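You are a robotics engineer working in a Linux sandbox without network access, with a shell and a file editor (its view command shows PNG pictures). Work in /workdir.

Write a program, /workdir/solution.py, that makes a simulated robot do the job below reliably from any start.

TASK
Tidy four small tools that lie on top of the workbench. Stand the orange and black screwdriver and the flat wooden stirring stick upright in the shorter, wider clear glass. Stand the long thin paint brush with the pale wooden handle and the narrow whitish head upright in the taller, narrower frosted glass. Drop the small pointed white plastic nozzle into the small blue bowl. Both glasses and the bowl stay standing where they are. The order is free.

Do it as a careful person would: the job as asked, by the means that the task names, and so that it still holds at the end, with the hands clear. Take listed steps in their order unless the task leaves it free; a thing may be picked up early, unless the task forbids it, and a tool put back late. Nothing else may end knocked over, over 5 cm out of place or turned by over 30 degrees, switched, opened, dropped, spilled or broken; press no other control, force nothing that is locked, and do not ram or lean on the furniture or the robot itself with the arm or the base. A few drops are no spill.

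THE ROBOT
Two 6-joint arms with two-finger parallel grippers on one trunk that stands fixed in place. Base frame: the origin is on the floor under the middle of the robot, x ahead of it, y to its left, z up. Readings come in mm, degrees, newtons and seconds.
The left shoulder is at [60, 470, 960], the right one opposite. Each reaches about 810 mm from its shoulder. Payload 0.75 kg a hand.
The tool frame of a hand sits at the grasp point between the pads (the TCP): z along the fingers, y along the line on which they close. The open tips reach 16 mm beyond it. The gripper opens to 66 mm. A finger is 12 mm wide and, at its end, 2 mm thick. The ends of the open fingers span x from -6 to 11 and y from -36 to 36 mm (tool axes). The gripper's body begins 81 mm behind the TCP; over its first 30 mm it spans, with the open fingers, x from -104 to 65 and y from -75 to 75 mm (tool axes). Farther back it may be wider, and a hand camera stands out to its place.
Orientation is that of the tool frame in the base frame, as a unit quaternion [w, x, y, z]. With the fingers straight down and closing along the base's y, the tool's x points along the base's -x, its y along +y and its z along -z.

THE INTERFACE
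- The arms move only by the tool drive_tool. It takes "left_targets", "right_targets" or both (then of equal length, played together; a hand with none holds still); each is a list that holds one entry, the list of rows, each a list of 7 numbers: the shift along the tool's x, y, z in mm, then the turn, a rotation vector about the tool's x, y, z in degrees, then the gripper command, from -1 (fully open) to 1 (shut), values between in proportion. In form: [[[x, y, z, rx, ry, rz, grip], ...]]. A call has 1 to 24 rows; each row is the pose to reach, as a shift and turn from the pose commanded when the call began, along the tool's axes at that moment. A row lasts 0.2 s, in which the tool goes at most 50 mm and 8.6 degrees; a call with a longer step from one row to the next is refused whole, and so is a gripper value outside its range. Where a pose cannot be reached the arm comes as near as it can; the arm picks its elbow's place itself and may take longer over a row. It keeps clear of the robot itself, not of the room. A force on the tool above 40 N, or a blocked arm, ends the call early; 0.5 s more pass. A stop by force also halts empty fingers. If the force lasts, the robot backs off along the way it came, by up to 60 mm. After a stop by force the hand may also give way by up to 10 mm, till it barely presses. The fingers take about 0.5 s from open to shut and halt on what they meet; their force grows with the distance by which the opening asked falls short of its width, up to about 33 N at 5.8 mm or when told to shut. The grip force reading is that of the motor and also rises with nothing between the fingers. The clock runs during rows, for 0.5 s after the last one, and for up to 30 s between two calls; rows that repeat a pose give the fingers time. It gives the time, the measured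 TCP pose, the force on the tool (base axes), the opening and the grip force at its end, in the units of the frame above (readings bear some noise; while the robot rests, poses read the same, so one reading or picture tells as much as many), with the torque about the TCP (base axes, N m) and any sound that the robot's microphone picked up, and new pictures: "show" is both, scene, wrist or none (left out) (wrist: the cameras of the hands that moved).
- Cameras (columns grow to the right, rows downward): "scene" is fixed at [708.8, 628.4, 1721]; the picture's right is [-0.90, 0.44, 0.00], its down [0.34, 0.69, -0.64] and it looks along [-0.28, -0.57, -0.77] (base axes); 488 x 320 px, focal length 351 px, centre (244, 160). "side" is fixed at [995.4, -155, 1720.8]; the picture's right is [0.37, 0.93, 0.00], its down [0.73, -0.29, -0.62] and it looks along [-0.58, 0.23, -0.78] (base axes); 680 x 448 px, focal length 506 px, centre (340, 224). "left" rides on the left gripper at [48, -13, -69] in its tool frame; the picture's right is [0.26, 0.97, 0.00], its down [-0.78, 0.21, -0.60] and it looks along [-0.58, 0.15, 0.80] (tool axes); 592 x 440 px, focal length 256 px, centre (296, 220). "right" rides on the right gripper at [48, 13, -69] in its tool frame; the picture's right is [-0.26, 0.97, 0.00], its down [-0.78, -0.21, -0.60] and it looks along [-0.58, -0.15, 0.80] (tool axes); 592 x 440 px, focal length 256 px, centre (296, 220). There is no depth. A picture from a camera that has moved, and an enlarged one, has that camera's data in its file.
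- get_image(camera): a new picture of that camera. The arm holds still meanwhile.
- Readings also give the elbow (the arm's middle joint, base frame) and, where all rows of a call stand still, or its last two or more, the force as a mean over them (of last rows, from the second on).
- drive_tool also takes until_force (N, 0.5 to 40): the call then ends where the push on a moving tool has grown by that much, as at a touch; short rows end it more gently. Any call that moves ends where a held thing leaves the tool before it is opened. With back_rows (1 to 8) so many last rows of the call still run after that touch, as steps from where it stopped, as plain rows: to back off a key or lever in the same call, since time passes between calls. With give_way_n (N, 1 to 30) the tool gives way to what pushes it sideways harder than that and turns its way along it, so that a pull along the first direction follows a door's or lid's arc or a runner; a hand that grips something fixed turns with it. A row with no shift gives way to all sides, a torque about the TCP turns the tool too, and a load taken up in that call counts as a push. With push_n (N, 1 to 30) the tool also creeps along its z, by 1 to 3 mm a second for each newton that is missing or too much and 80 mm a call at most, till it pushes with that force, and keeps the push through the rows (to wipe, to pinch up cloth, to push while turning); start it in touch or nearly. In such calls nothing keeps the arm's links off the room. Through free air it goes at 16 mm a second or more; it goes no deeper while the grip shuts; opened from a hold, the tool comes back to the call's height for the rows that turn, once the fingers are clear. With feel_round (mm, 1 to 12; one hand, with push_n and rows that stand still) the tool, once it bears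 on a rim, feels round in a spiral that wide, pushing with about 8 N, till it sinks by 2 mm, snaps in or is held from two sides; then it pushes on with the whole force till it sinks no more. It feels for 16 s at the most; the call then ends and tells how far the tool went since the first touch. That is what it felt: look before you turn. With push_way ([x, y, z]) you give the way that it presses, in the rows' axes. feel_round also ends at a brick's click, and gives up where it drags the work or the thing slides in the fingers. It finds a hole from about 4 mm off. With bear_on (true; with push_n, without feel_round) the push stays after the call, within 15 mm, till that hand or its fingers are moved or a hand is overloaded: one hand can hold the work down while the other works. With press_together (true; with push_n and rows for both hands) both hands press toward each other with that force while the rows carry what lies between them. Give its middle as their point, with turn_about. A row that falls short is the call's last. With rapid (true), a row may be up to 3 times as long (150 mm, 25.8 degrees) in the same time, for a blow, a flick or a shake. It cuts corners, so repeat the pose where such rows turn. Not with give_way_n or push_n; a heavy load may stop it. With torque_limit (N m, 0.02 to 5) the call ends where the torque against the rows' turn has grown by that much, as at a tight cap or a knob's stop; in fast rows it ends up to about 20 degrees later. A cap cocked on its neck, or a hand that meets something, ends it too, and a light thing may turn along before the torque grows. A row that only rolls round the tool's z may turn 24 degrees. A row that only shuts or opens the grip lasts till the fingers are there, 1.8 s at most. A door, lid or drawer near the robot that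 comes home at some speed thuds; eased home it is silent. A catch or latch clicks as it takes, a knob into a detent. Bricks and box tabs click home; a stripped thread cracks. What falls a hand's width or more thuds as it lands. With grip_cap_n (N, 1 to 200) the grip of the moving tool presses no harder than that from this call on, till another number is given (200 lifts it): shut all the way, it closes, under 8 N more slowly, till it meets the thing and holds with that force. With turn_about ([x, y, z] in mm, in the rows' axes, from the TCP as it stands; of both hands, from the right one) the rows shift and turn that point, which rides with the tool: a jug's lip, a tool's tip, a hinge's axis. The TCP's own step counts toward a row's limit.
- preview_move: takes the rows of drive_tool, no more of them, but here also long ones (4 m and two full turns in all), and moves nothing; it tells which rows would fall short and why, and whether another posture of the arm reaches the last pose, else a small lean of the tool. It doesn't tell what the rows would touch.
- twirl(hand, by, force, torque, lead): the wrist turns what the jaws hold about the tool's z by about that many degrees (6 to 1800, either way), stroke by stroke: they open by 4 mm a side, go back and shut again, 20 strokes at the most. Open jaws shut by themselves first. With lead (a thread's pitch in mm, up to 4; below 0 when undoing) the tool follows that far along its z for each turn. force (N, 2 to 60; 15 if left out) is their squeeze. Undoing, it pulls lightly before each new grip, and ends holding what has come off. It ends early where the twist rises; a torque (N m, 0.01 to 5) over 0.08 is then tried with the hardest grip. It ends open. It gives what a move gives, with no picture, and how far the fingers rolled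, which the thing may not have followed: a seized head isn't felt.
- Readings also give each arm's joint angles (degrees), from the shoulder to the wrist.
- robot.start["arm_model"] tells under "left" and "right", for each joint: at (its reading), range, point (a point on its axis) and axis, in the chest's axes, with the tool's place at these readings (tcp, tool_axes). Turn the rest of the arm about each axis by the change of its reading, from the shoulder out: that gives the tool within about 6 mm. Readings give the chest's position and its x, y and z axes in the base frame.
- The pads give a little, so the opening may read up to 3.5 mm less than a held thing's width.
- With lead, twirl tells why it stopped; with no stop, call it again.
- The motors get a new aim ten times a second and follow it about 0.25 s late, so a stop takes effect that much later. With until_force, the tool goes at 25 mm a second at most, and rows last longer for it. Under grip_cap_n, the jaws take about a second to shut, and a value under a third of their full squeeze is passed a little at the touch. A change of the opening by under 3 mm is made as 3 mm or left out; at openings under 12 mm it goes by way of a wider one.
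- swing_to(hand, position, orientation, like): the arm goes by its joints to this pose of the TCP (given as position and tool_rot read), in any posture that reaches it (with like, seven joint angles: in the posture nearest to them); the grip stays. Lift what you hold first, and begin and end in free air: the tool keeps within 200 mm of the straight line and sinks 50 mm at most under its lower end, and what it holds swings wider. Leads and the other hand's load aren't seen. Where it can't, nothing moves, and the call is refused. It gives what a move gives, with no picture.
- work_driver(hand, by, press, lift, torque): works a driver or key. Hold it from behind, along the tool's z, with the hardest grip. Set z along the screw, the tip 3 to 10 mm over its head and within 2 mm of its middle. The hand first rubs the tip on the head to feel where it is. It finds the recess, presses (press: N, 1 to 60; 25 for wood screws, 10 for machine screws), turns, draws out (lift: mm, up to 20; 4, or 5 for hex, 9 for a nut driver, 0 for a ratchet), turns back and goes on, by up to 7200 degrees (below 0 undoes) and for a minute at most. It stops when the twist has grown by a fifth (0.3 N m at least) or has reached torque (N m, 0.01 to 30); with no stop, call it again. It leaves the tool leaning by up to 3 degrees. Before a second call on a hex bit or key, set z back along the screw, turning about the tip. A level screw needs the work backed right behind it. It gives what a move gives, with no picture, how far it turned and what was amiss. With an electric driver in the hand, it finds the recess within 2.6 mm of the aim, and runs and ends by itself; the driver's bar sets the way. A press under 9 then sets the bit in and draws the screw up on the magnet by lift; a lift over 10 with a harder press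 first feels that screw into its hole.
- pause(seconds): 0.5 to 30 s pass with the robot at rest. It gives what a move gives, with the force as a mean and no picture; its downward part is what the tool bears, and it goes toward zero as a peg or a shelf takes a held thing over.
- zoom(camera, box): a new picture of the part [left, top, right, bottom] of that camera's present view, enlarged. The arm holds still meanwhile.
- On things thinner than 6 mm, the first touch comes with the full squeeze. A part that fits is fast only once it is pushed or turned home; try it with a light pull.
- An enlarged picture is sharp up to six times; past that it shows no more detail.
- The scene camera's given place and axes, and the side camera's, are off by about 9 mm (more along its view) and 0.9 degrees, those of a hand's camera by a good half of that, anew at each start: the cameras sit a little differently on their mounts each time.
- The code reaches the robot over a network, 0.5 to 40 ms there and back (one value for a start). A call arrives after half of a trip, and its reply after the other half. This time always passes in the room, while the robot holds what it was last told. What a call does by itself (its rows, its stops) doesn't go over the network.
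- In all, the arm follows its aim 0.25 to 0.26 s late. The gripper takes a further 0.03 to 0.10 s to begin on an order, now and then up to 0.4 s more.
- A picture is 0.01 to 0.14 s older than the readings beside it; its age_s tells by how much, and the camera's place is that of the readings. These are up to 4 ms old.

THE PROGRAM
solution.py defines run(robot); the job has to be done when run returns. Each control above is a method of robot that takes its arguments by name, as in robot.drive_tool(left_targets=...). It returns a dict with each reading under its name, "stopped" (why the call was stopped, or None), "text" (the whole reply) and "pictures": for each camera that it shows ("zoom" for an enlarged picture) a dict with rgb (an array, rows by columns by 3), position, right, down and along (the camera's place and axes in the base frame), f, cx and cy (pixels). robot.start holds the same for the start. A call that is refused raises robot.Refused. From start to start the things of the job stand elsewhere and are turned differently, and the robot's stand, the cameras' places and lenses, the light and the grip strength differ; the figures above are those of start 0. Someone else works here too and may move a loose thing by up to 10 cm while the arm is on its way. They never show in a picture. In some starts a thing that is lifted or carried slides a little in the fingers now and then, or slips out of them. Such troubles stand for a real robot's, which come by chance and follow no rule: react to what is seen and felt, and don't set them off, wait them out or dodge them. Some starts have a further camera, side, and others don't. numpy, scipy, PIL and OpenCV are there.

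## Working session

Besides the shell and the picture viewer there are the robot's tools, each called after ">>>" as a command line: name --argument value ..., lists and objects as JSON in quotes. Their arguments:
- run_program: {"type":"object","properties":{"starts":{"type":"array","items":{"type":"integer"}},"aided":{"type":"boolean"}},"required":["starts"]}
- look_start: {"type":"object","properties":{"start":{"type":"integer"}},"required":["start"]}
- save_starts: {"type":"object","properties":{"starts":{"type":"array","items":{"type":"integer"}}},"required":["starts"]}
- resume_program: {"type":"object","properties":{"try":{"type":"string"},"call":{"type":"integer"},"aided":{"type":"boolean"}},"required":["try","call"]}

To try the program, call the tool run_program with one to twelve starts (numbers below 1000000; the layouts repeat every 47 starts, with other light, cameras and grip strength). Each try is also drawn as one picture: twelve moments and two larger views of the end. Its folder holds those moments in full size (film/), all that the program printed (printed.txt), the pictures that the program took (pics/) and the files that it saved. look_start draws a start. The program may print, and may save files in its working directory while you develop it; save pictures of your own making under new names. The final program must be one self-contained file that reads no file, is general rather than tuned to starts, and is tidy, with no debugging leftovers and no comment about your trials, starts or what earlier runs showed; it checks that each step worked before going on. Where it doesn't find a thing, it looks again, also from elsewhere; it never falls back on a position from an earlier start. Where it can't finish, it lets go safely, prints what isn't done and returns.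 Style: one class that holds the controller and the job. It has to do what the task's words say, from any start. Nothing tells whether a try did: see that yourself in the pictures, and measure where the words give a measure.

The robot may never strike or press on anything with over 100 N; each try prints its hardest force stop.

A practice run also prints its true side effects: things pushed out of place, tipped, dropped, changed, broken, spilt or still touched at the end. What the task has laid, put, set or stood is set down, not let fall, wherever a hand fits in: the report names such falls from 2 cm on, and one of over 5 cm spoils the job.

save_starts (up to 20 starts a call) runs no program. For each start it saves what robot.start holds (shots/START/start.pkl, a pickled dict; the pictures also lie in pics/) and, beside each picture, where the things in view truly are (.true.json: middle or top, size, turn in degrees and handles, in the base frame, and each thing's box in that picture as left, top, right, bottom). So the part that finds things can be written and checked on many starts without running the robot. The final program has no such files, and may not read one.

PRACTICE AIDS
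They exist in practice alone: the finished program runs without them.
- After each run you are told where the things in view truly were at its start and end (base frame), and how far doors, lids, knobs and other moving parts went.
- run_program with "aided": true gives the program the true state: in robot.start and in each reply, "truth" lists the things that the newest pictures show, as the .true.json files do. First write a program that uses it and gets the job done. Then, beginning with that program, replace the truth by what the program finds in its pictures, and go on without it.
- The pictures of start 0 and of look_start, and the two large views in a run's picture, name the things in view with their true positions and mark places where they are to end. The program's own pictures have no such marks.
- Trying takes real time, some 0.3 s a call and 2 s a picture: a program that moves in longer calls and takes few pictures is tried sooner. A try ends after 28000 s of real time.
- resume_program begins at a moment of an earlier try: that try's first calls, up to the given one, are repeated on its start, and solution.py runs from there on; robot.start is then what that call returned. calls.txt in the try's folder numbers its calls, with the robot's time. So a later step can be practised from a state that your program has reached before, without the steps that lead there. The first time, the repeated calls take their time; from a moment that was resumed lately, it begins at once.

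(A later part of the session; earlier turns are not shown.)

```bash
cd /workdir; mkdir -p dev; cat > dev/common.py <<'E'
import pickle, json, glob, os, numpy as np, cv2
def load(n):
    s=pickle.load(open(f'/workdir/shots/{n}/start.pkl','rb'))
    tr={}
    for f in glob.glob(f'/workdir/shots/{n}/pics/*.true.json'):
        for t in json.load(open(f))['things']: tr[t['name']]=t
    return s,tr
def sheet(ims,cols,path,scale=1):
    h=max(i.shape[0] for i in ims); w=max(i.shape[1] for i in ims)
    rows=(len(ims)+cols-1)//cols
    S=np.zeros((rows*h,cols*w,3),np.uint8)
    for k,i in enumerate(ims):
        if i.ndim==2: i=np.dstack([i]*3)
        S[k//cols*h:k//cols*h+i.shape[0],k%cols*w:k%cols*w+i.shape[1]]=i
    if scale!=1: S=cv2.resize(S,None,fx=scale,fy=scale,interpolation=cv2.INTER_CUBIC if scale>1 else cv2.INTER_AREA)
    cv2.imwrite(path,S[...,::-1])
E
cd dev; python3 -c "
from common import *
names=['sash brush','cross screwdriver','stirring stick','cartridge nozzle','drinking glass','frosted glass','small bowl']
for nm in names:
  print(nm)
  for n in range(36):
    s,tr=load(n)
    t=tr.get(nm)
    if t is None: print(n,None,list(tr)); continue
    print(' ',n,[int(x) for x in t['centre']],[int(x) for x in t['size']],int(t['yaw']),t['tilt'],[int(x) for x in t['foot_top_z']])
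for n in range(36):
    s,tr=load(n)
    print(n,list(s['pictures']),[k for k in tr if k not in names],s['chest position'],s['left_position'],s['right_position'],[round(p['f']) for p in s['pictures'].values()])
"
```

```text
sash brush
  0 [459, 310, 922] [26, 26, 285] -178 75 [871, 973]
  1 [410, 354, 923] [26, 26, 285] -178 78 [880, 967]
  2 [459, 360, 922] [26, 26, 285] -178 75 [871, 973]
  3 [460, 310, 922] [26, 26, 285] -178 75 [871, 973]
  4 [460, 310, 922] [26, 26, 285] -178 75 [871, 973]
  5 [359, 360, 922] [26, 26, 285] -178 75 [871, 973]
  6 [459, 360, 922] [26, 26, 285] -178 75 [871, 973]
  7 [409, 360, 922] [26, 26, 285] -178 75 [871, 973]
  8 [459, 310, 922] [26, 26, 285] -178 75 [871, 973]
  9 [409, 407, 929] [26, 26, 285] -180 83 [900, 959]
  10 [459, 410, 922] [26, 26, 285] -178 75 [871, 973]
  11 [459, 310, 922] [26, 26, 285] -178 75 [871, 973]
  12 [460, 357, 930] [26, 26, 285] -179 84 [902, 958]
  13 [459, 360, 922] [26, 26, 285] -178 75 [871, 973]
  14 [459, 360, 922] [26, 26, 285] -178 75 [871, 973]
  15 [460, 310, 922] [26, 26, 285] -178 75 [871, 973]
  16 [409, 360, 922] [26, 26, 285] -178 75 [871, 973]
  17 [456, 311, 922] [26, 26, 285] 178 74 [870, 974]
  18 [409, 410, 922] [26, 26, 285] -178 75 [871, 973]
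  19 [412, 354, 924] [26, 26, 285] -173 78 [878, 970]
  20 [411, 356, 928] [26, 26, 285] -176 82 [893, 963]
  21 [409, 360, 922] [26, 26, 285] -178 75 [871, 973]
  22 [461, 293, 927] [26, 26, 285] -155 80 [885, 969]
  23 [409, 360, 922] [26, 26, 285] -178 75 [871, 973]
  24 [410, 360, 922] [26, 26, 285] -178 75 [871, 973]
  25 [409, 410, 922] [26, 26, 285] -178 75 [871, 973]
  26 [409, 360, 922] [26, 26, 285] -178 75 [871, 973]
  27 [359, 360, 922] [26, 26, 285] -178 75 [871, 973]
  28 [409, 360, 922] [26, 26, 285] -178 75 [871, 973]
  29 [410, 357, 931] [26, 26, 285] -179 84 [902, 959]
  30 [460, 310, 922] [26, 26, 285] -178 75 [871, 973]
  31 [409, 360, 922] [26, 26, 285] -178 75 [871, 973]
  32 [409, 360, 922] [26, 26, 285] -178 75 [871, 973]
  33 [363, 353, 924] [26, 26, 285] -151 78 [879, 969]
  34 [359, 360, 922] [26, 26, 285] -178 75 [871, 973]
  35 [459, 360, 922] [26, 26, 285] -178 75 [871, 973]
cross screwdriver
  0 [423, 73, 895] [204, 34, 31] -17 0 [880, 911]
  1 [363, 238, 895] [204, 34, 31] -19 1 [877, 913]
  2 [516, 255, 895] [204, 34, 31] 87 0 [880, 911]
  3 [403, 77, 895] [204, 34, 31] 78 0 [880, 911]
  4 [474, 127, 895] [204, 34, 31] -153 0 [880, 911]
  5 [304, 172, 895] [204, 34, 31] 17 0 [880, 911]
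  6 [406, 226, 895] [204, 34, 31] 90 0 [880, 911]
  7 [363, 178, 895] [204, 34, 31] -49 0 [880, 911]
  8 [446, 150, 895] [204, 34, 31] 163 0 [880, 911]
  9 [330, 247, 895] [204, 34, 31] -170 0 [880, 911]
  10 [396, 175, 895] [204, 34, 31] 71 0 [880, 911]
  11 [470, 118, 895] [204, 34, 31] 164 0 [880, 911]
  12 [404, 171, 895] [204, 34, 31] -138 0 [880, 911]
  13 [400, 136, 895] [204, 34, 31] 149 0 [880, 911]
  14 [401, 137, 895] [204, 34, 31] 96 0 [880, 911]
  15 [389, 143, 895] [204, 34, 31] 87 0 [880, 911]
  16 [515, 158, 895] [204, 34, 31] 170 0 [880, 911]
  17 [487, 71, 895] [204, 34, 31] -79 0 [880, 911]
  18 [407, 244, 895] [204, 34, 31] -24 0 [880, 911]
  19 [378, 206, 895] [204, 34, 31] 26 1 [877, 913]
  20 [435, 241, 895] [204, 34, 31] -3 0 [880, 911]
  21 [470, 150, 895] [204, 34, 31] 0 0 [880, 911]
  22 [480, 224, 895] [204, 34, 31] -58 22 [874, 916]
  23 [418, 191, 895] [204, 34, 31] 152 0 [880, 911]
  24 [408, 94, 895] [204, 34, 31] -144 0 [880, 911]
  25 [590, 174, 895] [204, 34, 31] 85 0 [880, 911]
  26 [465, 253, 895] [204, 34, 31] -80 0 [880, 911]
  27 [417, 168, 895] [204, 34, 31] -171 0 [880, 911]
  28 [367, 185, 895] [204, 34, 31] -178 0 [880, 911]
  29 [469, 232, 895] [204, 34, 31] -16 0 [880, 911]
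  30 [454, 94, 895] [204, 34, 31] 0 0 [880, 911]
  31 [338, 161, 895] [204, 34, 31] -166 0 [880, 911]
  32 [423, 194, 895] [204, 34, 31] 180 0 [880, 911]
  33 [350, 219, 895] [204, 34, 31] 24 1 [877, 913]
  34 [434, 184, 895] [204, 34, 31] 171 0 [880, 911]
  35 [391, 208, 895] [204, 34, 31] -8 0 [880, 911]
stirring stick
  0 [533, -71, 882] [280, 24, 5] 175 0 [880, 885]
  1 [432, -10, 882] [280, 24, 5] 175 0 [880, 885]
  2 [408, 41, 882] [280, 24, 5] 103 0 [880, 885]
  3 [553, -68, 882] [280, 24, 5] -4 0 [880, 885]
  4 [475, -63, 882] [280, 24, 5] 0 0 [880, 885]
  5 [420, -10, 882] [280, 24, 5] 0 0 [880, 885]
  6 [537, 4, 882] [280, 24, 5] 2 0 [880, 885]
  7 [500, -32, 882] [280, 24, 5] -175 0 [880, 885]
  8 [520, -60, 882] [280, 24, 5] 0 0 [880, 885]
  9 [563, -31, 882] [280, 24, 5] -96 0 [880, 885]
  10 [520, 40, 882] [280, 24, 5] 0 0 [880, 885]
  11 [520, -60, 882] [280, 24, 5] 0 0 [880, 885]
  12 [464, -15, 882] [280, 24, 5] -172 0 [880, 885]
  13 [520, -10, 882] [280, 24, 5] 0 0 [880, 885]
  14 [520, -10, 882] [280, 24, 5] 0 0 [880, 885]
  15 [453, -45, 882] [280, 24, 5] 174 0 [880, 885]
  16 [470, -10, 882] [280, 24, 5] 0 0 [880, 885]
  17 [520, -60, 882] [280, 24, 5] 0 0 [880, 885]
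  18 [470, 40, 882] [280, 24, 5] 0 0 [880, 885]
  19 [428, -26, 882] [280, 24, 5] -179 0 [880, 885]
  20 [462, -15, 882] [280, 24, 5] -178 0 [880, 885]
  21 [374, -15, 882] [280, 24, 5] -177 0 [880, 885]
  22 [520, -60, 882] [280, 24, 5] 0 0 [880, 885]
  23 [470, -10, 882] [280, 24, 5] 0 0 [880, 885]
  24 [368, -44, 882] [280, 24, 5] 9 0 [880, 885]
  25 [470, 40, 882] [280, 24, 5] 0 0 [880, 885]
  26 [470, -10, 882] [280, 24, 5] 0 0 [880, 885]
  27 [483, -7, 882] [280, 24, 5] 0 0 [880, 885]
  28 [397, -42, 882] [280, 24, 5] 83 0 [880, 885]
  29 [372, -13, 882] [280, 24, 5] 0 0 [880, 885]
  30 [520, -60, 882] [280, 24, 5] 0 0 [880, 885]
  31 [490, -19, 882] [280, 24, 5] 2 0 [880, 885]
  32 [470, -10, 882] [280, 24, 5] 0 0 [880, 885]
  33 [370, -70, 882] [280, 24, 5] 89 0 [880, 885]
  34 [420, -10, 882] [280, 24, 5] 0 0 [880, 885]
  35 [471, -36, 882] [280, 24, 5] 90 0 [880, 885]
cartridge nozzle
  0 [464, -194, 887] [56, 16, 15] -143 1 [879, 895]
  1 [543, -144, 887] [56, 16, 15] -127 1 [879, 895]
  2 [458, -178, 887] [56, 16, 15] -41 1 [879, 895]
  3 [471, -175, 887] [56, 16, 15] 0 1 [879, 895]
  4 [562, -115, 887] [56, 16, 15] -165 1 [879, 895]
  5 [275, -101, 887] [56, 16, 15] 11 1 [879, 895]
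  6 [509, -140, 887] [56, 16, 15] 44 1 [879, 895]
  7 [346, -144, 887] [56, 16, 15] 0 1 [879, 895]
  8 [394, -155, 887] [56, 16, 15] -100 1 [879, 895]
  9 [292, 19, 887] [56, 16, 15] 84 1 [879, 895]
  10 [494, -107, 887] [56, 16, 15] -10 1 [879, 895]
  11 [385, -139, 887] [56, 16, 15] 137 1 [879, 895]
  12 [421, -164, 887] [56, 16, 15] 143 1 [879, 895]
  13 [408, -100, 887] [56, 16, 15] -34 1 [879, 895]
  14 [377, -164, 887] [56, 16, 15] -140 1 [879, 895]
  15 [462, -108, 887] [56, 16, 15] 169 1 [879, 895]
  16 [372, -54, 887] [56, 16, 15] 20 1 [879, 895]
  17 [543, -238, 887] [56, 16, 15] 118 1 [879, 895]
  18 [307, -46, 887] [56, 16, 15] 120 1 [879, 895]
  19 [462, -167, 887] [56, 16, 15] 63 1 [879, 895]
  20 [337, -122, 887] [56, 16, 15] -21 1 [879, 895]
  21 [405, -168, 887] [56, 16, 15] 74 1 [879, 895]
  22 [413, -151, 887] [56, 16, 15] -143 1 [879, 895]
  23 [396, -99, 887] [56, 16, 15] -81 1 [879, 895]
  24 [411, -191, 887] [56, 16, 15] 71 1 [879, 895]
  25 [343, -30, 887] [56, 16, 15] -135 1 [879, 895]
  26 [398, -129, 887] [56, 16, 15] -132 1 [879, 895]
  27 [298, -144, 887] [56, 16, 15] -67 1 [879, 895]
  28 [306, -74, 887] [56, 16, 15] 6 1 [879, 895]
  29 [451, -122, 887] [56, 16, 15] 74 1 [879, 895]
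  30 [462, -163, 887] [56, 16, 15] 4 1 [879, 895]
  31 [414, -171, 887] [56, 16, 15] -151 1 [879, 895]
  32 [396, -213, 887] [56, 16, 15] -14 1 [879, 895]
  33 [244, -146, 887] [56, 16, 15] 34 1 [879, 895]
  34 [302, -66, 887] [56, 16, 15] 51 1 [879, 895]
  35 [426, -71, 887] [56, 16, 15] -81 1 [879, 895]
drinking glass
  0 [626, 32, 929] [72, 70, 98] 174 0 [880, 978]
  1 [462, 104, 929] [72, 70, 98] -79 0 [880, 978]
  2 [622, 6, 929] [72, 70, 98] 109 0 [880, 978]
  3 [608, 16, 929] [72, 70, 98] 26 0 [880, 978]
  4 [636, 13, 929] [72, 70, 98] 12 0 [880, 978]
  5 [525, 73, 929] [72, 70, 98] -115 0 [880, 978]
  6 [568, 76, 929] [72, 70, 98] 100 0 [880, 978]
  7 [588, 158, 929] [72, 70, 98] -77 0 [880, 978]
  8 [467, 22, 929] [72, 70, 98] -117 0 [880, 978]
  9 [407, 120, 929] [72, 70, 98] -159 0 [880, 978]
  10 [533, 133, 929] [72, 70, 98] -121 0 [880, 978]
  11 [475, 14, 929] [72, 70, 98] 163 0 [880, 978]
  12 [568, 157, 929] [72, 70, 98] -123 0 [880, 978]
  13 [650, 80, 929] [72, 70, 98] -14 0 [880, 978]
  14 [518, 70, 929] [72, 70, 98] 124 0 [880, 978]
  15 [642, 49, 929] [72, 70, 98] 141 0 [880, 978]
  16 [466, 64, 929] [72, 70, 98] -176 0 [880, 978]
  17 [580, 4, 929] [72, 70, 98] -86 0 [880, 978]
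  18 [564, 184, 929] [72, 70, 98] 79 0 [880, 978]
  19 [442, 69, 929] [72, 70, 98] 119 0 [880, 978]
  20 [486, 79, 929] [72, 70, 98] 173 0 [880, 978]
  21 [548, 67, 929] [72, 70, 98] -42 0 [880, 978]
  22 [603, 22, 929] [72, 70, 98] -116 0 [880, 978]
  23 [594, 125, 929] [72, 70, 98] -150 0 [880, 978]
  24 [556, 70, 929] [72, 70, 98] -80 0 [880, 978]
  25 [425, 111, 929] [72, 70, 98] 164 0 [880, 978]
  26 [401, 60, 929] [72, 70, 98] -108 0 [880, 978]
  27 [474, 68, 929] [72, 70, 98] -129 0 [880, 978]
  28 [579, 44, 929] [72, 70, 98] -59 0 [880, 978]
  29 [446, 86, 929] [72, 70, 98] 20 0 [880, 978]
  30 [495, 27, 929] [72, 70, 98] -89 0 [880, 978]
  31 [580, 66, 929] [72, 70, 98] 23 0 [880, 978]
  32 [462, 63, 929] [72, 70, 98] 110 0 [880, 978]
  33 [461, 85, 929] [72, 70, 98] -6 0 [880, 978]
  34 [379, 59, 929] [72, 70, 98] 178 0 [880, 978]
  35 [626, 78, 929] [72, 70, 98] -7 0 [880, 978]
frosted glass
  0 [596, 179, 938] [63, 61, 115] -77 0 [880, 995]
  1 [579, 246, 938] [63, 61, 115] 22 0 [880, 995]
  2 [604, 305, 938] [63, 61, 115] 47 0 [880, 995]
  3 [648, 188, 938] [63, 61, 115] -114 0 [880, 995]
  4 [569, 239, 938] [63, 61, 115] 1 0 [880, 995]
  5 [529, 299, 938] [63, 61, 115] 131 0 [880, 995]
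  6 [534, 311, 938] [63, 61, 115] -159 0 [880, 995]
  7 [628, 295, 938] [63, 61, 115] -47 0 [880, 995]
  8 [672, 280, 938] [63, 61, 115] -17 0 [880, 995]
  9 [589, 284, 938] [63, 61, 115] 88 0 [880, 995]
  10 [597, 292, 938] [63, 61, 115] -169 0 [880, 995]
  11 [524, 272, 938] [63, 61, 115] 169 0 [880, 995]
  12 [558, 296, 938] [63, 61, 115] -51 0 [880, 995]
  13 [598, 259, 938] [63, 61, 115] -55 0 [880, 995]
  14 [608, 343, 938] [63, 61, 115] -89 0 [880, 995]
  15 [571, 283, 938] [63, 61, 115] 31 0 [880, 995]
  16 [629, 310, 938] [63, 61, 115] -63 0 [880, 995]
  17 [614, 208, 938] [63, 61, 115] 84 0 [880, 995]
  18 [562, 295, 938] [63, 61, 115] -7 0 [880, 995]
  19 [594, 316, 938] [63, 61, 115] 127 0 [880, 995]
  20 [623, 310, 938] [63, 61, 115] 172 0 [880, 995]
  21 [477, 244, 938] [63, 61, 115] 20 0 [880, 995]
  22 [685, 231, 938] [63, 61, 115] 15 0 [880, 995]
  23 [553, 336, 938] [63, 61, 115] 105 0 [880, 995]
  24 [596, 298, 938] [63, 61, 115] 111 0 [880, 995]
  25 [500, 304, 938] [63, 61, 115] -100 0 [880, 995]
  26 [607, 266, 938] [63, 61, 115] -149 0 [880, 995]
  27 [580, 316, 938] [63, 61, 115] -164 0 [880, 995]
  28 [497, 281, 938] [63, 61, 115] 96 0 [880, 995]
  29 [632, 292, 938] [63, 61, 115] 84 0 [880, 995]
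  30 [609, 269, 938] [63, 61, 115] 25 0 [880, 995]
  31 [514, 176, 938] [63, 61, 115] -144 0 [880, 995]
  32 [524, 314, 938] [63, 61, 115] 20 0 [880, 995]
  33 [505, 256, 938] [63, 61, 115] 60 0 [880, 995]
  34 [535, 281, 938] [63, 61, 115] 104 0 [880, 995]
  35 [632, 325, 938] [63, 61, 115] -150 0 [880, 995]
small bowl
  0 [643, -196, 902] [128, 125, 44] 175 0 [880, 924]
  1 [662, -176, 902] [128, 125, 44] 80 0 [880, 924]
  2 [683, -134, 902] [128, 125, 44] 105 0 [880, 924]
  3 [639, -188, 902] [128, 125, 44] 91 0 [880, 924]
  4 [734, -149, 902] [128, 125, 44] 77 0 [880, 924]
  5 [626, -162, 902] [128, 125, 44] 48 0 [880, 924]
  6 [658, -159, 902] [128, 125, 44] 142 0 [880, 924]
  7 [505, -162, 902] [128, 125, 44] 59 0 [880, 924]
  8 [638, -179, 902] [128, 125, 44] 60 0 [880, 924]
  9 [689, -79, 902] [128, 125, 44] -104 0 [880, 924]
  10 [608, -103, 902] [128, 125, 44] 1 0 [880, 924]
  11 [721, -174, 902] [128, 125, 44] 62 0 [880, 924]
  12 [651, -127, 902] [128, 125, 44] 86 0 [880, 924]
  13 [593, -147, 902] [128, 125, 44] -2 0 [880, 924]
  14 [652, -142, 902] [128, 125, 44] -79 0 [880, 924]
  15 [624, -201, 902] [128, 125, 44] 108 0 [880, 924]
  16 [558, -126, 902] [128, 125, 44] 111 0 [880, 924]
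  17 [685, -193, 902] [128, 125, 44] -72 0 [880, 924]
  18 [481, -104, 902] [128, 125, 44] 169 0 [880, 924]
  19 [583, -161, 902] [128, 125, 44] 171 0 [880, 924]
  20 [661, -128, 902] [128, 125, 44] -102 0 [880, 924]
  21 [669, -152, 902] [128, 125, 44] -59 0 [880, 924]
  22 [632, -194, 902] [128, 125, 44] 90 0 [880, 924]
  23 [562, -126, 902] [128, 125, 44] -4 0 [880, 924]
  24 [632, -131, 902] [128, 125, 44] -86 0 [880, 924]
  25 [536, -91, 902] [128, 125, 44] -26 0 [880, 924]
  26 [554, -138, 902] [128, 125, 44] -49 0 [880, 924]
  27 [514, -132, 902] [128, 125, 44] -25 0 [880, 924]
  28 [544, -158, 902] [128, 125, 44] 18 0 [880, 924]
  29 [684, -156, 902] [128, 125, 44] 99 0 [880, 924]
  30 [637, -194, 902] [128, 125, 44] 22 0 [880, 924]
  31 [590, -163, 902] [128, 125, 44] -52 0 [880, 924]
  32 [674, -116, 902] [128, 125, 44] 70 0 [880, 924]
  33 [517, -137, 902] [128, 125, 44] -89 0 [880, 924]
  34 [576, -112, 902] [128, 125, 44] 15 0 [880, 924]
  35 [612, -121, 902] [128, 125, 44] -25 0 [880, 924]
0 ['scene', 'right', 'left', 'side'] ['cordless driver bit', 'cordless driver direction switch'] [-0.1, 0.1, 959.9] [251.8, 144.9, 1182.1] [270.1, -106.2, 1181.2] [351, 256, 256, 506]
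1 ['scene', 'right', 'left', 'side'] ['cordless driver bit', 'cordless driver direction switch', 'cordless driver trigger', 'cordless driver'] [0.1, -0.1, 960.0] [299.4, 189.8, 1182.7] [300.8, -470.4, 1157.9] [383, 256, 256, 485]
2 ['scene', 'right', 'left', 'side'] ['cordless driver bit'] [0.0, -0.1, 960.0] [255.4, 138.7, 1181.9] [300.5, -469.8, 1158.6] [276, 256, 256, 573]
3 ['scene', 'right', 'left', 'side'] ['cordless driver bit', 'cordless driver direction switch'] [-0.1, -0.0, 959.8] [252.8, 143.0, 1182.3] [260.6, -128.4, 1181.6] [341, 256, 256, 493]
4 ['scene', 'right', 'left', 'side'] ['cordless driver bit'] [0.1, 0.0, 959.9] [262.0, 125.8, 1182.1] [270.8, -104.4, 1180.4] [407, 256, 256, 450]
5 ['scene', 'right', 'left', 'side'] ['cordless driver bit', 'cordless driver direction switch', 'cordless driver trigger', 'cordless driver'] [0.1, -0.2, 960.1] [300.7, 188.3, 1182.6] [300.0, -470.0, 1158.5] [414, 256, 256, 474]
6 ['scene', 'right', 'left', 'side'] ['cordless driver bit', 'cordless driver direction switch', 'cordless driver trigger'] [-0.2, -0.0, 960.0] [305.5, 180.3, 1182.4] [300.6, -470.1, 1158.4] [313, 256, 256, 615]
7 ['scene', 'right', 'left', 'side'] ['cordless driver bit', 'cordless driver direction switch', 'cordless driver trigger', 'cordless driver'] [0.1, 0.1, 960.0] [291.0, 202.5, 1203.9] [300.6, -470.6, 1158.0] [440, 256, 256, 615]
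8 ['scene', 'right', 'left', 'side'] ['cordless driver bit'] [-0.0, -0.1, 959.8] [264.8, 119.0, 1182.0] [300.8, -469.8, 1158.7] [381, 256, 256, 545]
9 ['scene', 'right', 'left', 'side'] ['cordless driver bit', 'cordless driver direction switch', 'cordless driver trigger', 'cordless driver'] [-0.1, -0.1, 960.1] [306.8, 285.4, 1182.5] [300.3, -470.5, 1158.5] [416, 256, 256, 494]
10 ['scene', 'right', 'left', 'side'] ['cordless driver bit'] [-0.1, -0.1, 960.1] [282.7, 214.2, 1183.1] [300.3, -470.3, 1158.3] [393, 256, 256, 450]
11 ['scene', 'right', 'left', 'side'] ['cordless driver bit', 'cordless driver direction switch', 'cordless driver trigger', 'cordless driver'] [0.1, -0.1, 960.0] [298.8, 191.0, 1182.5] [300.5, -470.1, 1158.1] [359, 256, 256, 615]
12 ['scene', 'right', 'left', 'side'] ['cordless driver bit', 'cordless driver direction switch'] [-0.2, -0.1, 959.9] [298.8, 191.0, 1182.0] [300.7, -470.2, 1158.4] [440, 256, 256, 615]
13 ['scene', 'right', 'left', 'side'] ['cordless driver bit', 'cordless driver direction switch', 'cordless driver trigger', 'cordless driver'] [0.1, -0.1, 959.8] [298.5, 191.3, 1182.6] [300.4, -470.7, 1157.9] [362, 256, 256, 615]
14 ['scene', 'right', 'left', 'side'] ['cordless driver bit', 'cordless driver direction switch', 'cordless driver trigger', 'cordless driver'] [-0.1, 0.0, 960.1] [300.6, 188.3, 1182.5] [300.7, -469.6, 1158.0] [385, 256, 256, 509]
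15 ['scene', 'right', 'left', 'side'] ['cordless driver bit'] [0.1, 0.1, 959.9] [257.8, 133.5, 1181.4] [271.3, -103.7, 1180.5] [335, 256, 256, 615]
16 ['scene', 'right', 'left', 'side'] ['cordless driver bit', 'cordless driver direction switch', 'cordless driver trigger', 'cordless driver'] [-0.2, -0.2, 960.0] [290.0, 204.5, 1182.7] [300.5, -470.0, 1158.4] [408, 256, 256, 551]
17 ['scene', 'right', 'left', 'side'] ['cordless driver bit', 'cordless driver trigger', 'battery pack A', 'cordless driver'] [0.1, -0.1, 960.0] [300.4, 470.0, 1157.4] [300.2, -470.1, 1158.3] [380, 256, 256, 431]
18 ['scene', 'right', 'left', 'side'] ['cordless driver bit', 'cordless driver direction switch', 'cordless driver trigger', 'cordless driver'] [-0.1, 0.0, 960.0] [299.5, 292.8, 1210.4] [300.5, -470.1, 1158.1] [440, 256, 256, 615]
19 ['scene', 'right', 'left', 'side'] ['cordless driver bit', 'cordless driver direction switch'] [0.1, -0.0, 960.0] [256.8, 133.9, 1181.6] [300.3, -469.7, 1158.6] [408, 256, 256, 450]
20 ['scene', 'right', 'left', 'side'] ['cordless driver bit', 'cordless driver direction switch', 'cordless driver trigger', 'cordless driver'] [0.0, -0.0, 960.0] [287.0, 207.9, 1182.5] [300.6, -470.1, 1158.1] [440, 256, 256, 560]
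21 ['scene', 'right', 'left', 'side'] ['cordless driver bit', 'cordless driver direction switch', 'cordless driver trigger', 'cordless driver'] [0.1, 0.0, 960.1] [289.1, 205.2, 1182.6] [300.6, -470.6, 1158.3] [323, 256, 256, 602]
22 ['scene', 'right', 'left', 'side'] ['cordless driver bit', 'cordless driver direction switch', 'cordless driver trigger', 'cordless driver'] [0.0, -0.1, 960.1] [306.5, 179.3, 1181.8] [300.5, -470.3, 1158.3] [340, 256, 256, 529]
23 ['scene', 'right', 'left', 'side'] ['cordless driver bit', 'cordless driver direction switch', 'cordless driver trigger', 'cordless driver'] [0.1, 0.1, 959.9] [272.7, 226.7, 1182.3] [300.9, -469.8, 1158.3] [426, 256, 256, 446]
24 ['scene', 'right', 'left', 'side'] ['cordless driver bit', 'cordless driver direction switch', 'cordless driver trigger', 'cordless driver'] [-0.1, -0.0, 960.0] [305.1, 180.7, 1182.4] [270.8, -104.4, 1180.8] [390, 256, 256, 474]
25 ['scene', 'right', 'left', 'side'] ['cordless driver bit', 'cordless driver direction switch'] [-0.0, 0.0, 960.1] [283.8, 212.9, 1182.7] [300.2, -470.0, 1158.5] [414, 256, 256, 408]
26 ['scene', 'right', 'left', 'side'] ['cordless driver bit', 'cordless driver direction switch'] [-0.2, -0.0, 960.2] [253.7, 141.6, 1181.4] [300.3, -470.7, 1158.1] [406, 256, 256, 536]
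27 ['scene', 'right', 'left', 'side'] ['cordless driver bit', 'cordless driver direction switch', 'cordless driver trigger', 'cordless driver'] [-0.0, -0.2, 959.8] [285.3, 211.1, 1182.3] [300.7, -470.1, 1158.2] [400, 256, 256, 594]
28 ['scene', 'right', 'left', 'side'] ['cordless driver bit', 'cordless driver direction switch', 'cordless driver trigger', 'cordless driver'] [0.0, -0.1, 960.0] [300.6, 187.8, 1182.2] [300.6, -470.2, 1158.2] [420, 256, 256, 615]
29 ['scene', 'right', 'left', 'side'] ['cordless driver bit', 'cordless driver direction switch'] [0.1, 0.1, 960.1] [257.0, 134.0, 1181.7] [300.5, -470.1, 1158.4] [372, 256, 256, 511]
30 ['scene', 'right', 'left', 'side'] ['cordless driver bit'] [-0.3, -0.2, 960.1] [265.8, 117.7, 1181.3] [267.7, -111.6, 1181.0] [397, 256, 256, 434]
31 ['scene', 'right', 'left', 'side'] ['cordless driver bit'] [0.0, 0.0, 959.7] [261.5, 126.6, 1181.4] [300.4, -470.5, 1158.3] [396, 256, 256, 600]
32 ['scene', 'right', 'left', 'side'] ['cordless driver bit', 'cordless driver direction switch', 'cordless driver trigger', 'cordless driver'] [-0.1, 0.0, 960.1] [297.2, 193.5, 1182.9] [300.4, -470.5, 1158.2] [388, 256, 256, 544]
33 ['scene', 'right', 'left', 'side'] ['cordless driver bit', 'cordless driver direction switch', 'cordless driver trigger', 'cordless driver'] [-0.1, -0.1, 960.0] [304.7, 181.9, 1181.5] [300.3, -470.2, 1158.2] [422, 256, 256, 517]
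34 ['scene', 'right', 'left', 'side'] ['cordless driver bit', 'cordless driver direction switch', 'cordless driver trigger', 'cordless driver'] [-0.1, -0.0, 959.9] [293.3, 198.9, 1182.2] [300.3, -470.4, 1158.7] [407, 256, 256, 526]
35 ['scene', 'right', 'left', 'side'] ['cordless driver bit', 'cordless driver direction switch', 'cordless driver trigger', 'cordless driver'] [0.0, -0.0, 960.2] [293.4, 199.4, 1181.5] [300.8, -469.5, 1158.4] [384, 256, 256, 465]
```

```bash
cd /workdir/dev; python3 -c "
from common import *
for k in range(3):
  ims=[]
  for n in range(k*12,k*12+12):
    s,tr=load(n); im=s['pictures']['side']['rgb'].copy(); cv2.putText(im,str(n),(5,25),0,1,(255,0,0),2); ims.append(im)
  sheet(ims,3,f'side{k}.png')
ims=[]
for n in range(16):
    s,tr=load(n); im=s['pictures']['scene']['rgb'].copy(); cv2.putText(im,str(n),(5,25),0,1,(255,0,0),2); ims.append(im)
sheet(ims,4,'scene0.png')
for n in range(36):
    s,tr=load(n); print(n,[(c,s['pictures'][c]['position'].round().tolist(),s['pictures'][c]['rgb'].shape) for c in ('scene','side')])
"
```

```text
0 [('scene', [709.0, 628.0, 1721.0], (320, 488, 3)), ('side', [995.0, -155.0, 1721.0], (448, 680, 3))]
1 [('scene', [737.0, -628.0, 1735.0], (320, 488, 3)), ('side', [690.0, 653.0, 1758.0], (448, 680, 3))]
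2 [('scene', [502.0, 635.0, 1826.0], (320, 488, 3)), ('side', [996.0, -599.0, 1596.0], (448, 680, 3))]
3 [('scene', [806.0, -491.0, 1607.0], (320, 488, 3)), ('side', [622.0, 756.0, 1618.0], (448, 680, 3))]
4 [('scene', [1018.0, 213.0, 1776.0], (320, 488, 3)), ('side', [611.0, -397.0, 1775.0], (448, 680, 3))]
5 [('scene', [1210.0, -104.0, 1595.0], (320, 488, 3)), ('side', [575.0, -632.0, 1771.0], (448, 680, 3))]
6 [('scene', [366.0, 786.0, 1662.0], (320, 488, 3)), ('side', [1104.0, 856.0, 1888.0], (448, 680, 3))]
7 [('scene', [1212.0, -55.0, 2117.0], (320, 488, 3)), ('side', [929.0, -596.0, 2118.0], (448, 680, 3))]
8 [('scene', [1178.0, -345.0, 1596.0], (320, 488, 3)), ('side', [730.0, -749.0, 1596.0], (448, 680, 3))]
9 [('scene', [232.0, -518.0, 1870.0], (320, 488, 3)), ('side', [717.0, 641.0, 1832.0], (448, 680, 3))]
10 [('scene', [1100.0, -148.0, 1794.0], (320, 488, 3)), ('side', [521.0, -638.0, 1794.0], (448, 680, 3))]
11 [('scene', [846.0, 665.0, 1674.0], (320, 488, 3)), ('side', [1184.0, -794.0, 1885.0], (448, 680, 3))]
12 [('scene', [1387.0, -358.0, 1944.0], (320, 488, 3)), ('side', [850.0, -893.0, 1952.0], (448, 680, 3))]
13 [('scene', [876.0, 667.0, 1649.0], (320, 488, 3)), ('side', [1343.0, -565.0, 1851.0], (448, 680, 3))]
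14 [('scene', [704.0, -597.0, 1797.0], (320, 488, 3)), ('side', [943.0, 469.0, 1797.0], (448, 680, 3))]
15 [('scene', [863.0, -356.0, 1712.0], (320, 488, 3)), ('side', [967.0, 275.0, 1761.0], (448, 680, 3))]
16 [('scene', [1212.0, -5.0, 1608.0], (320, 488, 3)), ('side', [399.0, -738.0, 1668.0], (448, 680, 3))]
17 [('scene', [801.0, -632.0, 1736.0], (320, 488, 3)), ('side', [25.0, -534.0, 1736.0], (448, 680, 3))]
18 [('scene', [690.0, -524.0, 1828.0], (320, 488, 3)), ('side', [135.0, -792.0, 2090.0], (448, 680, 3))]
19 [('scene', [1204.0, 42.0, 1606.0], (320, 488, 3)), ('side', [789.0, 422.0, 1861.0], (448, 680, 3))]
20 [('scene', [1248.0, 245.0, 1560.0], (320, 488, 3)), ('side', [919.0, -575.0, 1678.0], (448, 680, 3))]
21 [('scene', [41.0, -598.0, 1701.0], (320, 488, 3)), ('side', [233.0, 999.0, 1922.0], (448, 680, 3))]
22 [('scene', [636.0, 649.0, 1719.0], (320, 488, 3)), ('side', [1021.0, -433.0, 1713.0], (448, 680, 3))]
23 [('scene', [1177.0, 246.0, 1590.0], (320, 488, 3)), ('side', [472.0, 676.0, 1771.0], (448, 680, 3))]
24 [('scene', [830.0, 524.0, 1741.0], (320, 488, 3)), ('side', [794.0, -280.0, 1741.0], (448, 680, 3))]
25 [('scene', [215.0, -664.0, 1734.0], (320, 488, 3)), ('side', [290.0, 765.0, 1733.0], (448, 680, 3))]
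26 [('scene', [579.0, -755.0, 1613.0], (320, 488, 3)), ('side', [1073.0, -405.0, 1613.0], (448, 680, 3))]
27 [('scene', [1007.0, 453.0, 1637.0], (320, 488, 3)), ('side', [-118.0, -725.0, 2040.0], (448, 680, 3))]
28 [('scene', [811.0, -681.0, 1572.0], (320, 488, 3)), ('side', [1101.0, 449.0, 2090.0], (448, 680, 3))]
29 [('scene', [911.0, -295.0, 1864.0], (320, 488, 3)), ('side', [906.0, 331.0, 1864.0], (448, 680, 3))]
30 [('scene', [951.0, 215.0, 1793.0], (320, 488, 3)), ('side', [372.0, -602.0, 1597.0], (448, 680, 3))]
31 [('scene', [903.0, 643.0, 1612.0], (320, 488, 3)), ('side', [1046.0, -469.0, 1612.0], (448, 680, 3))]
32 [('scene', [733.0, -641.0, 1733.0], (320, 488, 3)), ('side', [882.0, 445.0, 1839.0], (448, 680, 3))]
33 [('scene', [705.0, -582.0, 1738.0], (320, 488, 3)), ('side', [720.0, 520.0, 1802.0], (448, 680, 3))]
34 [('scene', [1039.0, -488.0, 1554.0], (320, 488, 3)), ('side', [725.0, 460.0, 1860.0], (448, 680, 3))]
35 [('scene', [1036.0, -522.0, 1630.0], (320, 488, 3)), ('side', [727.0, 758.0, 1629.0], (448, 680, 3))]
```

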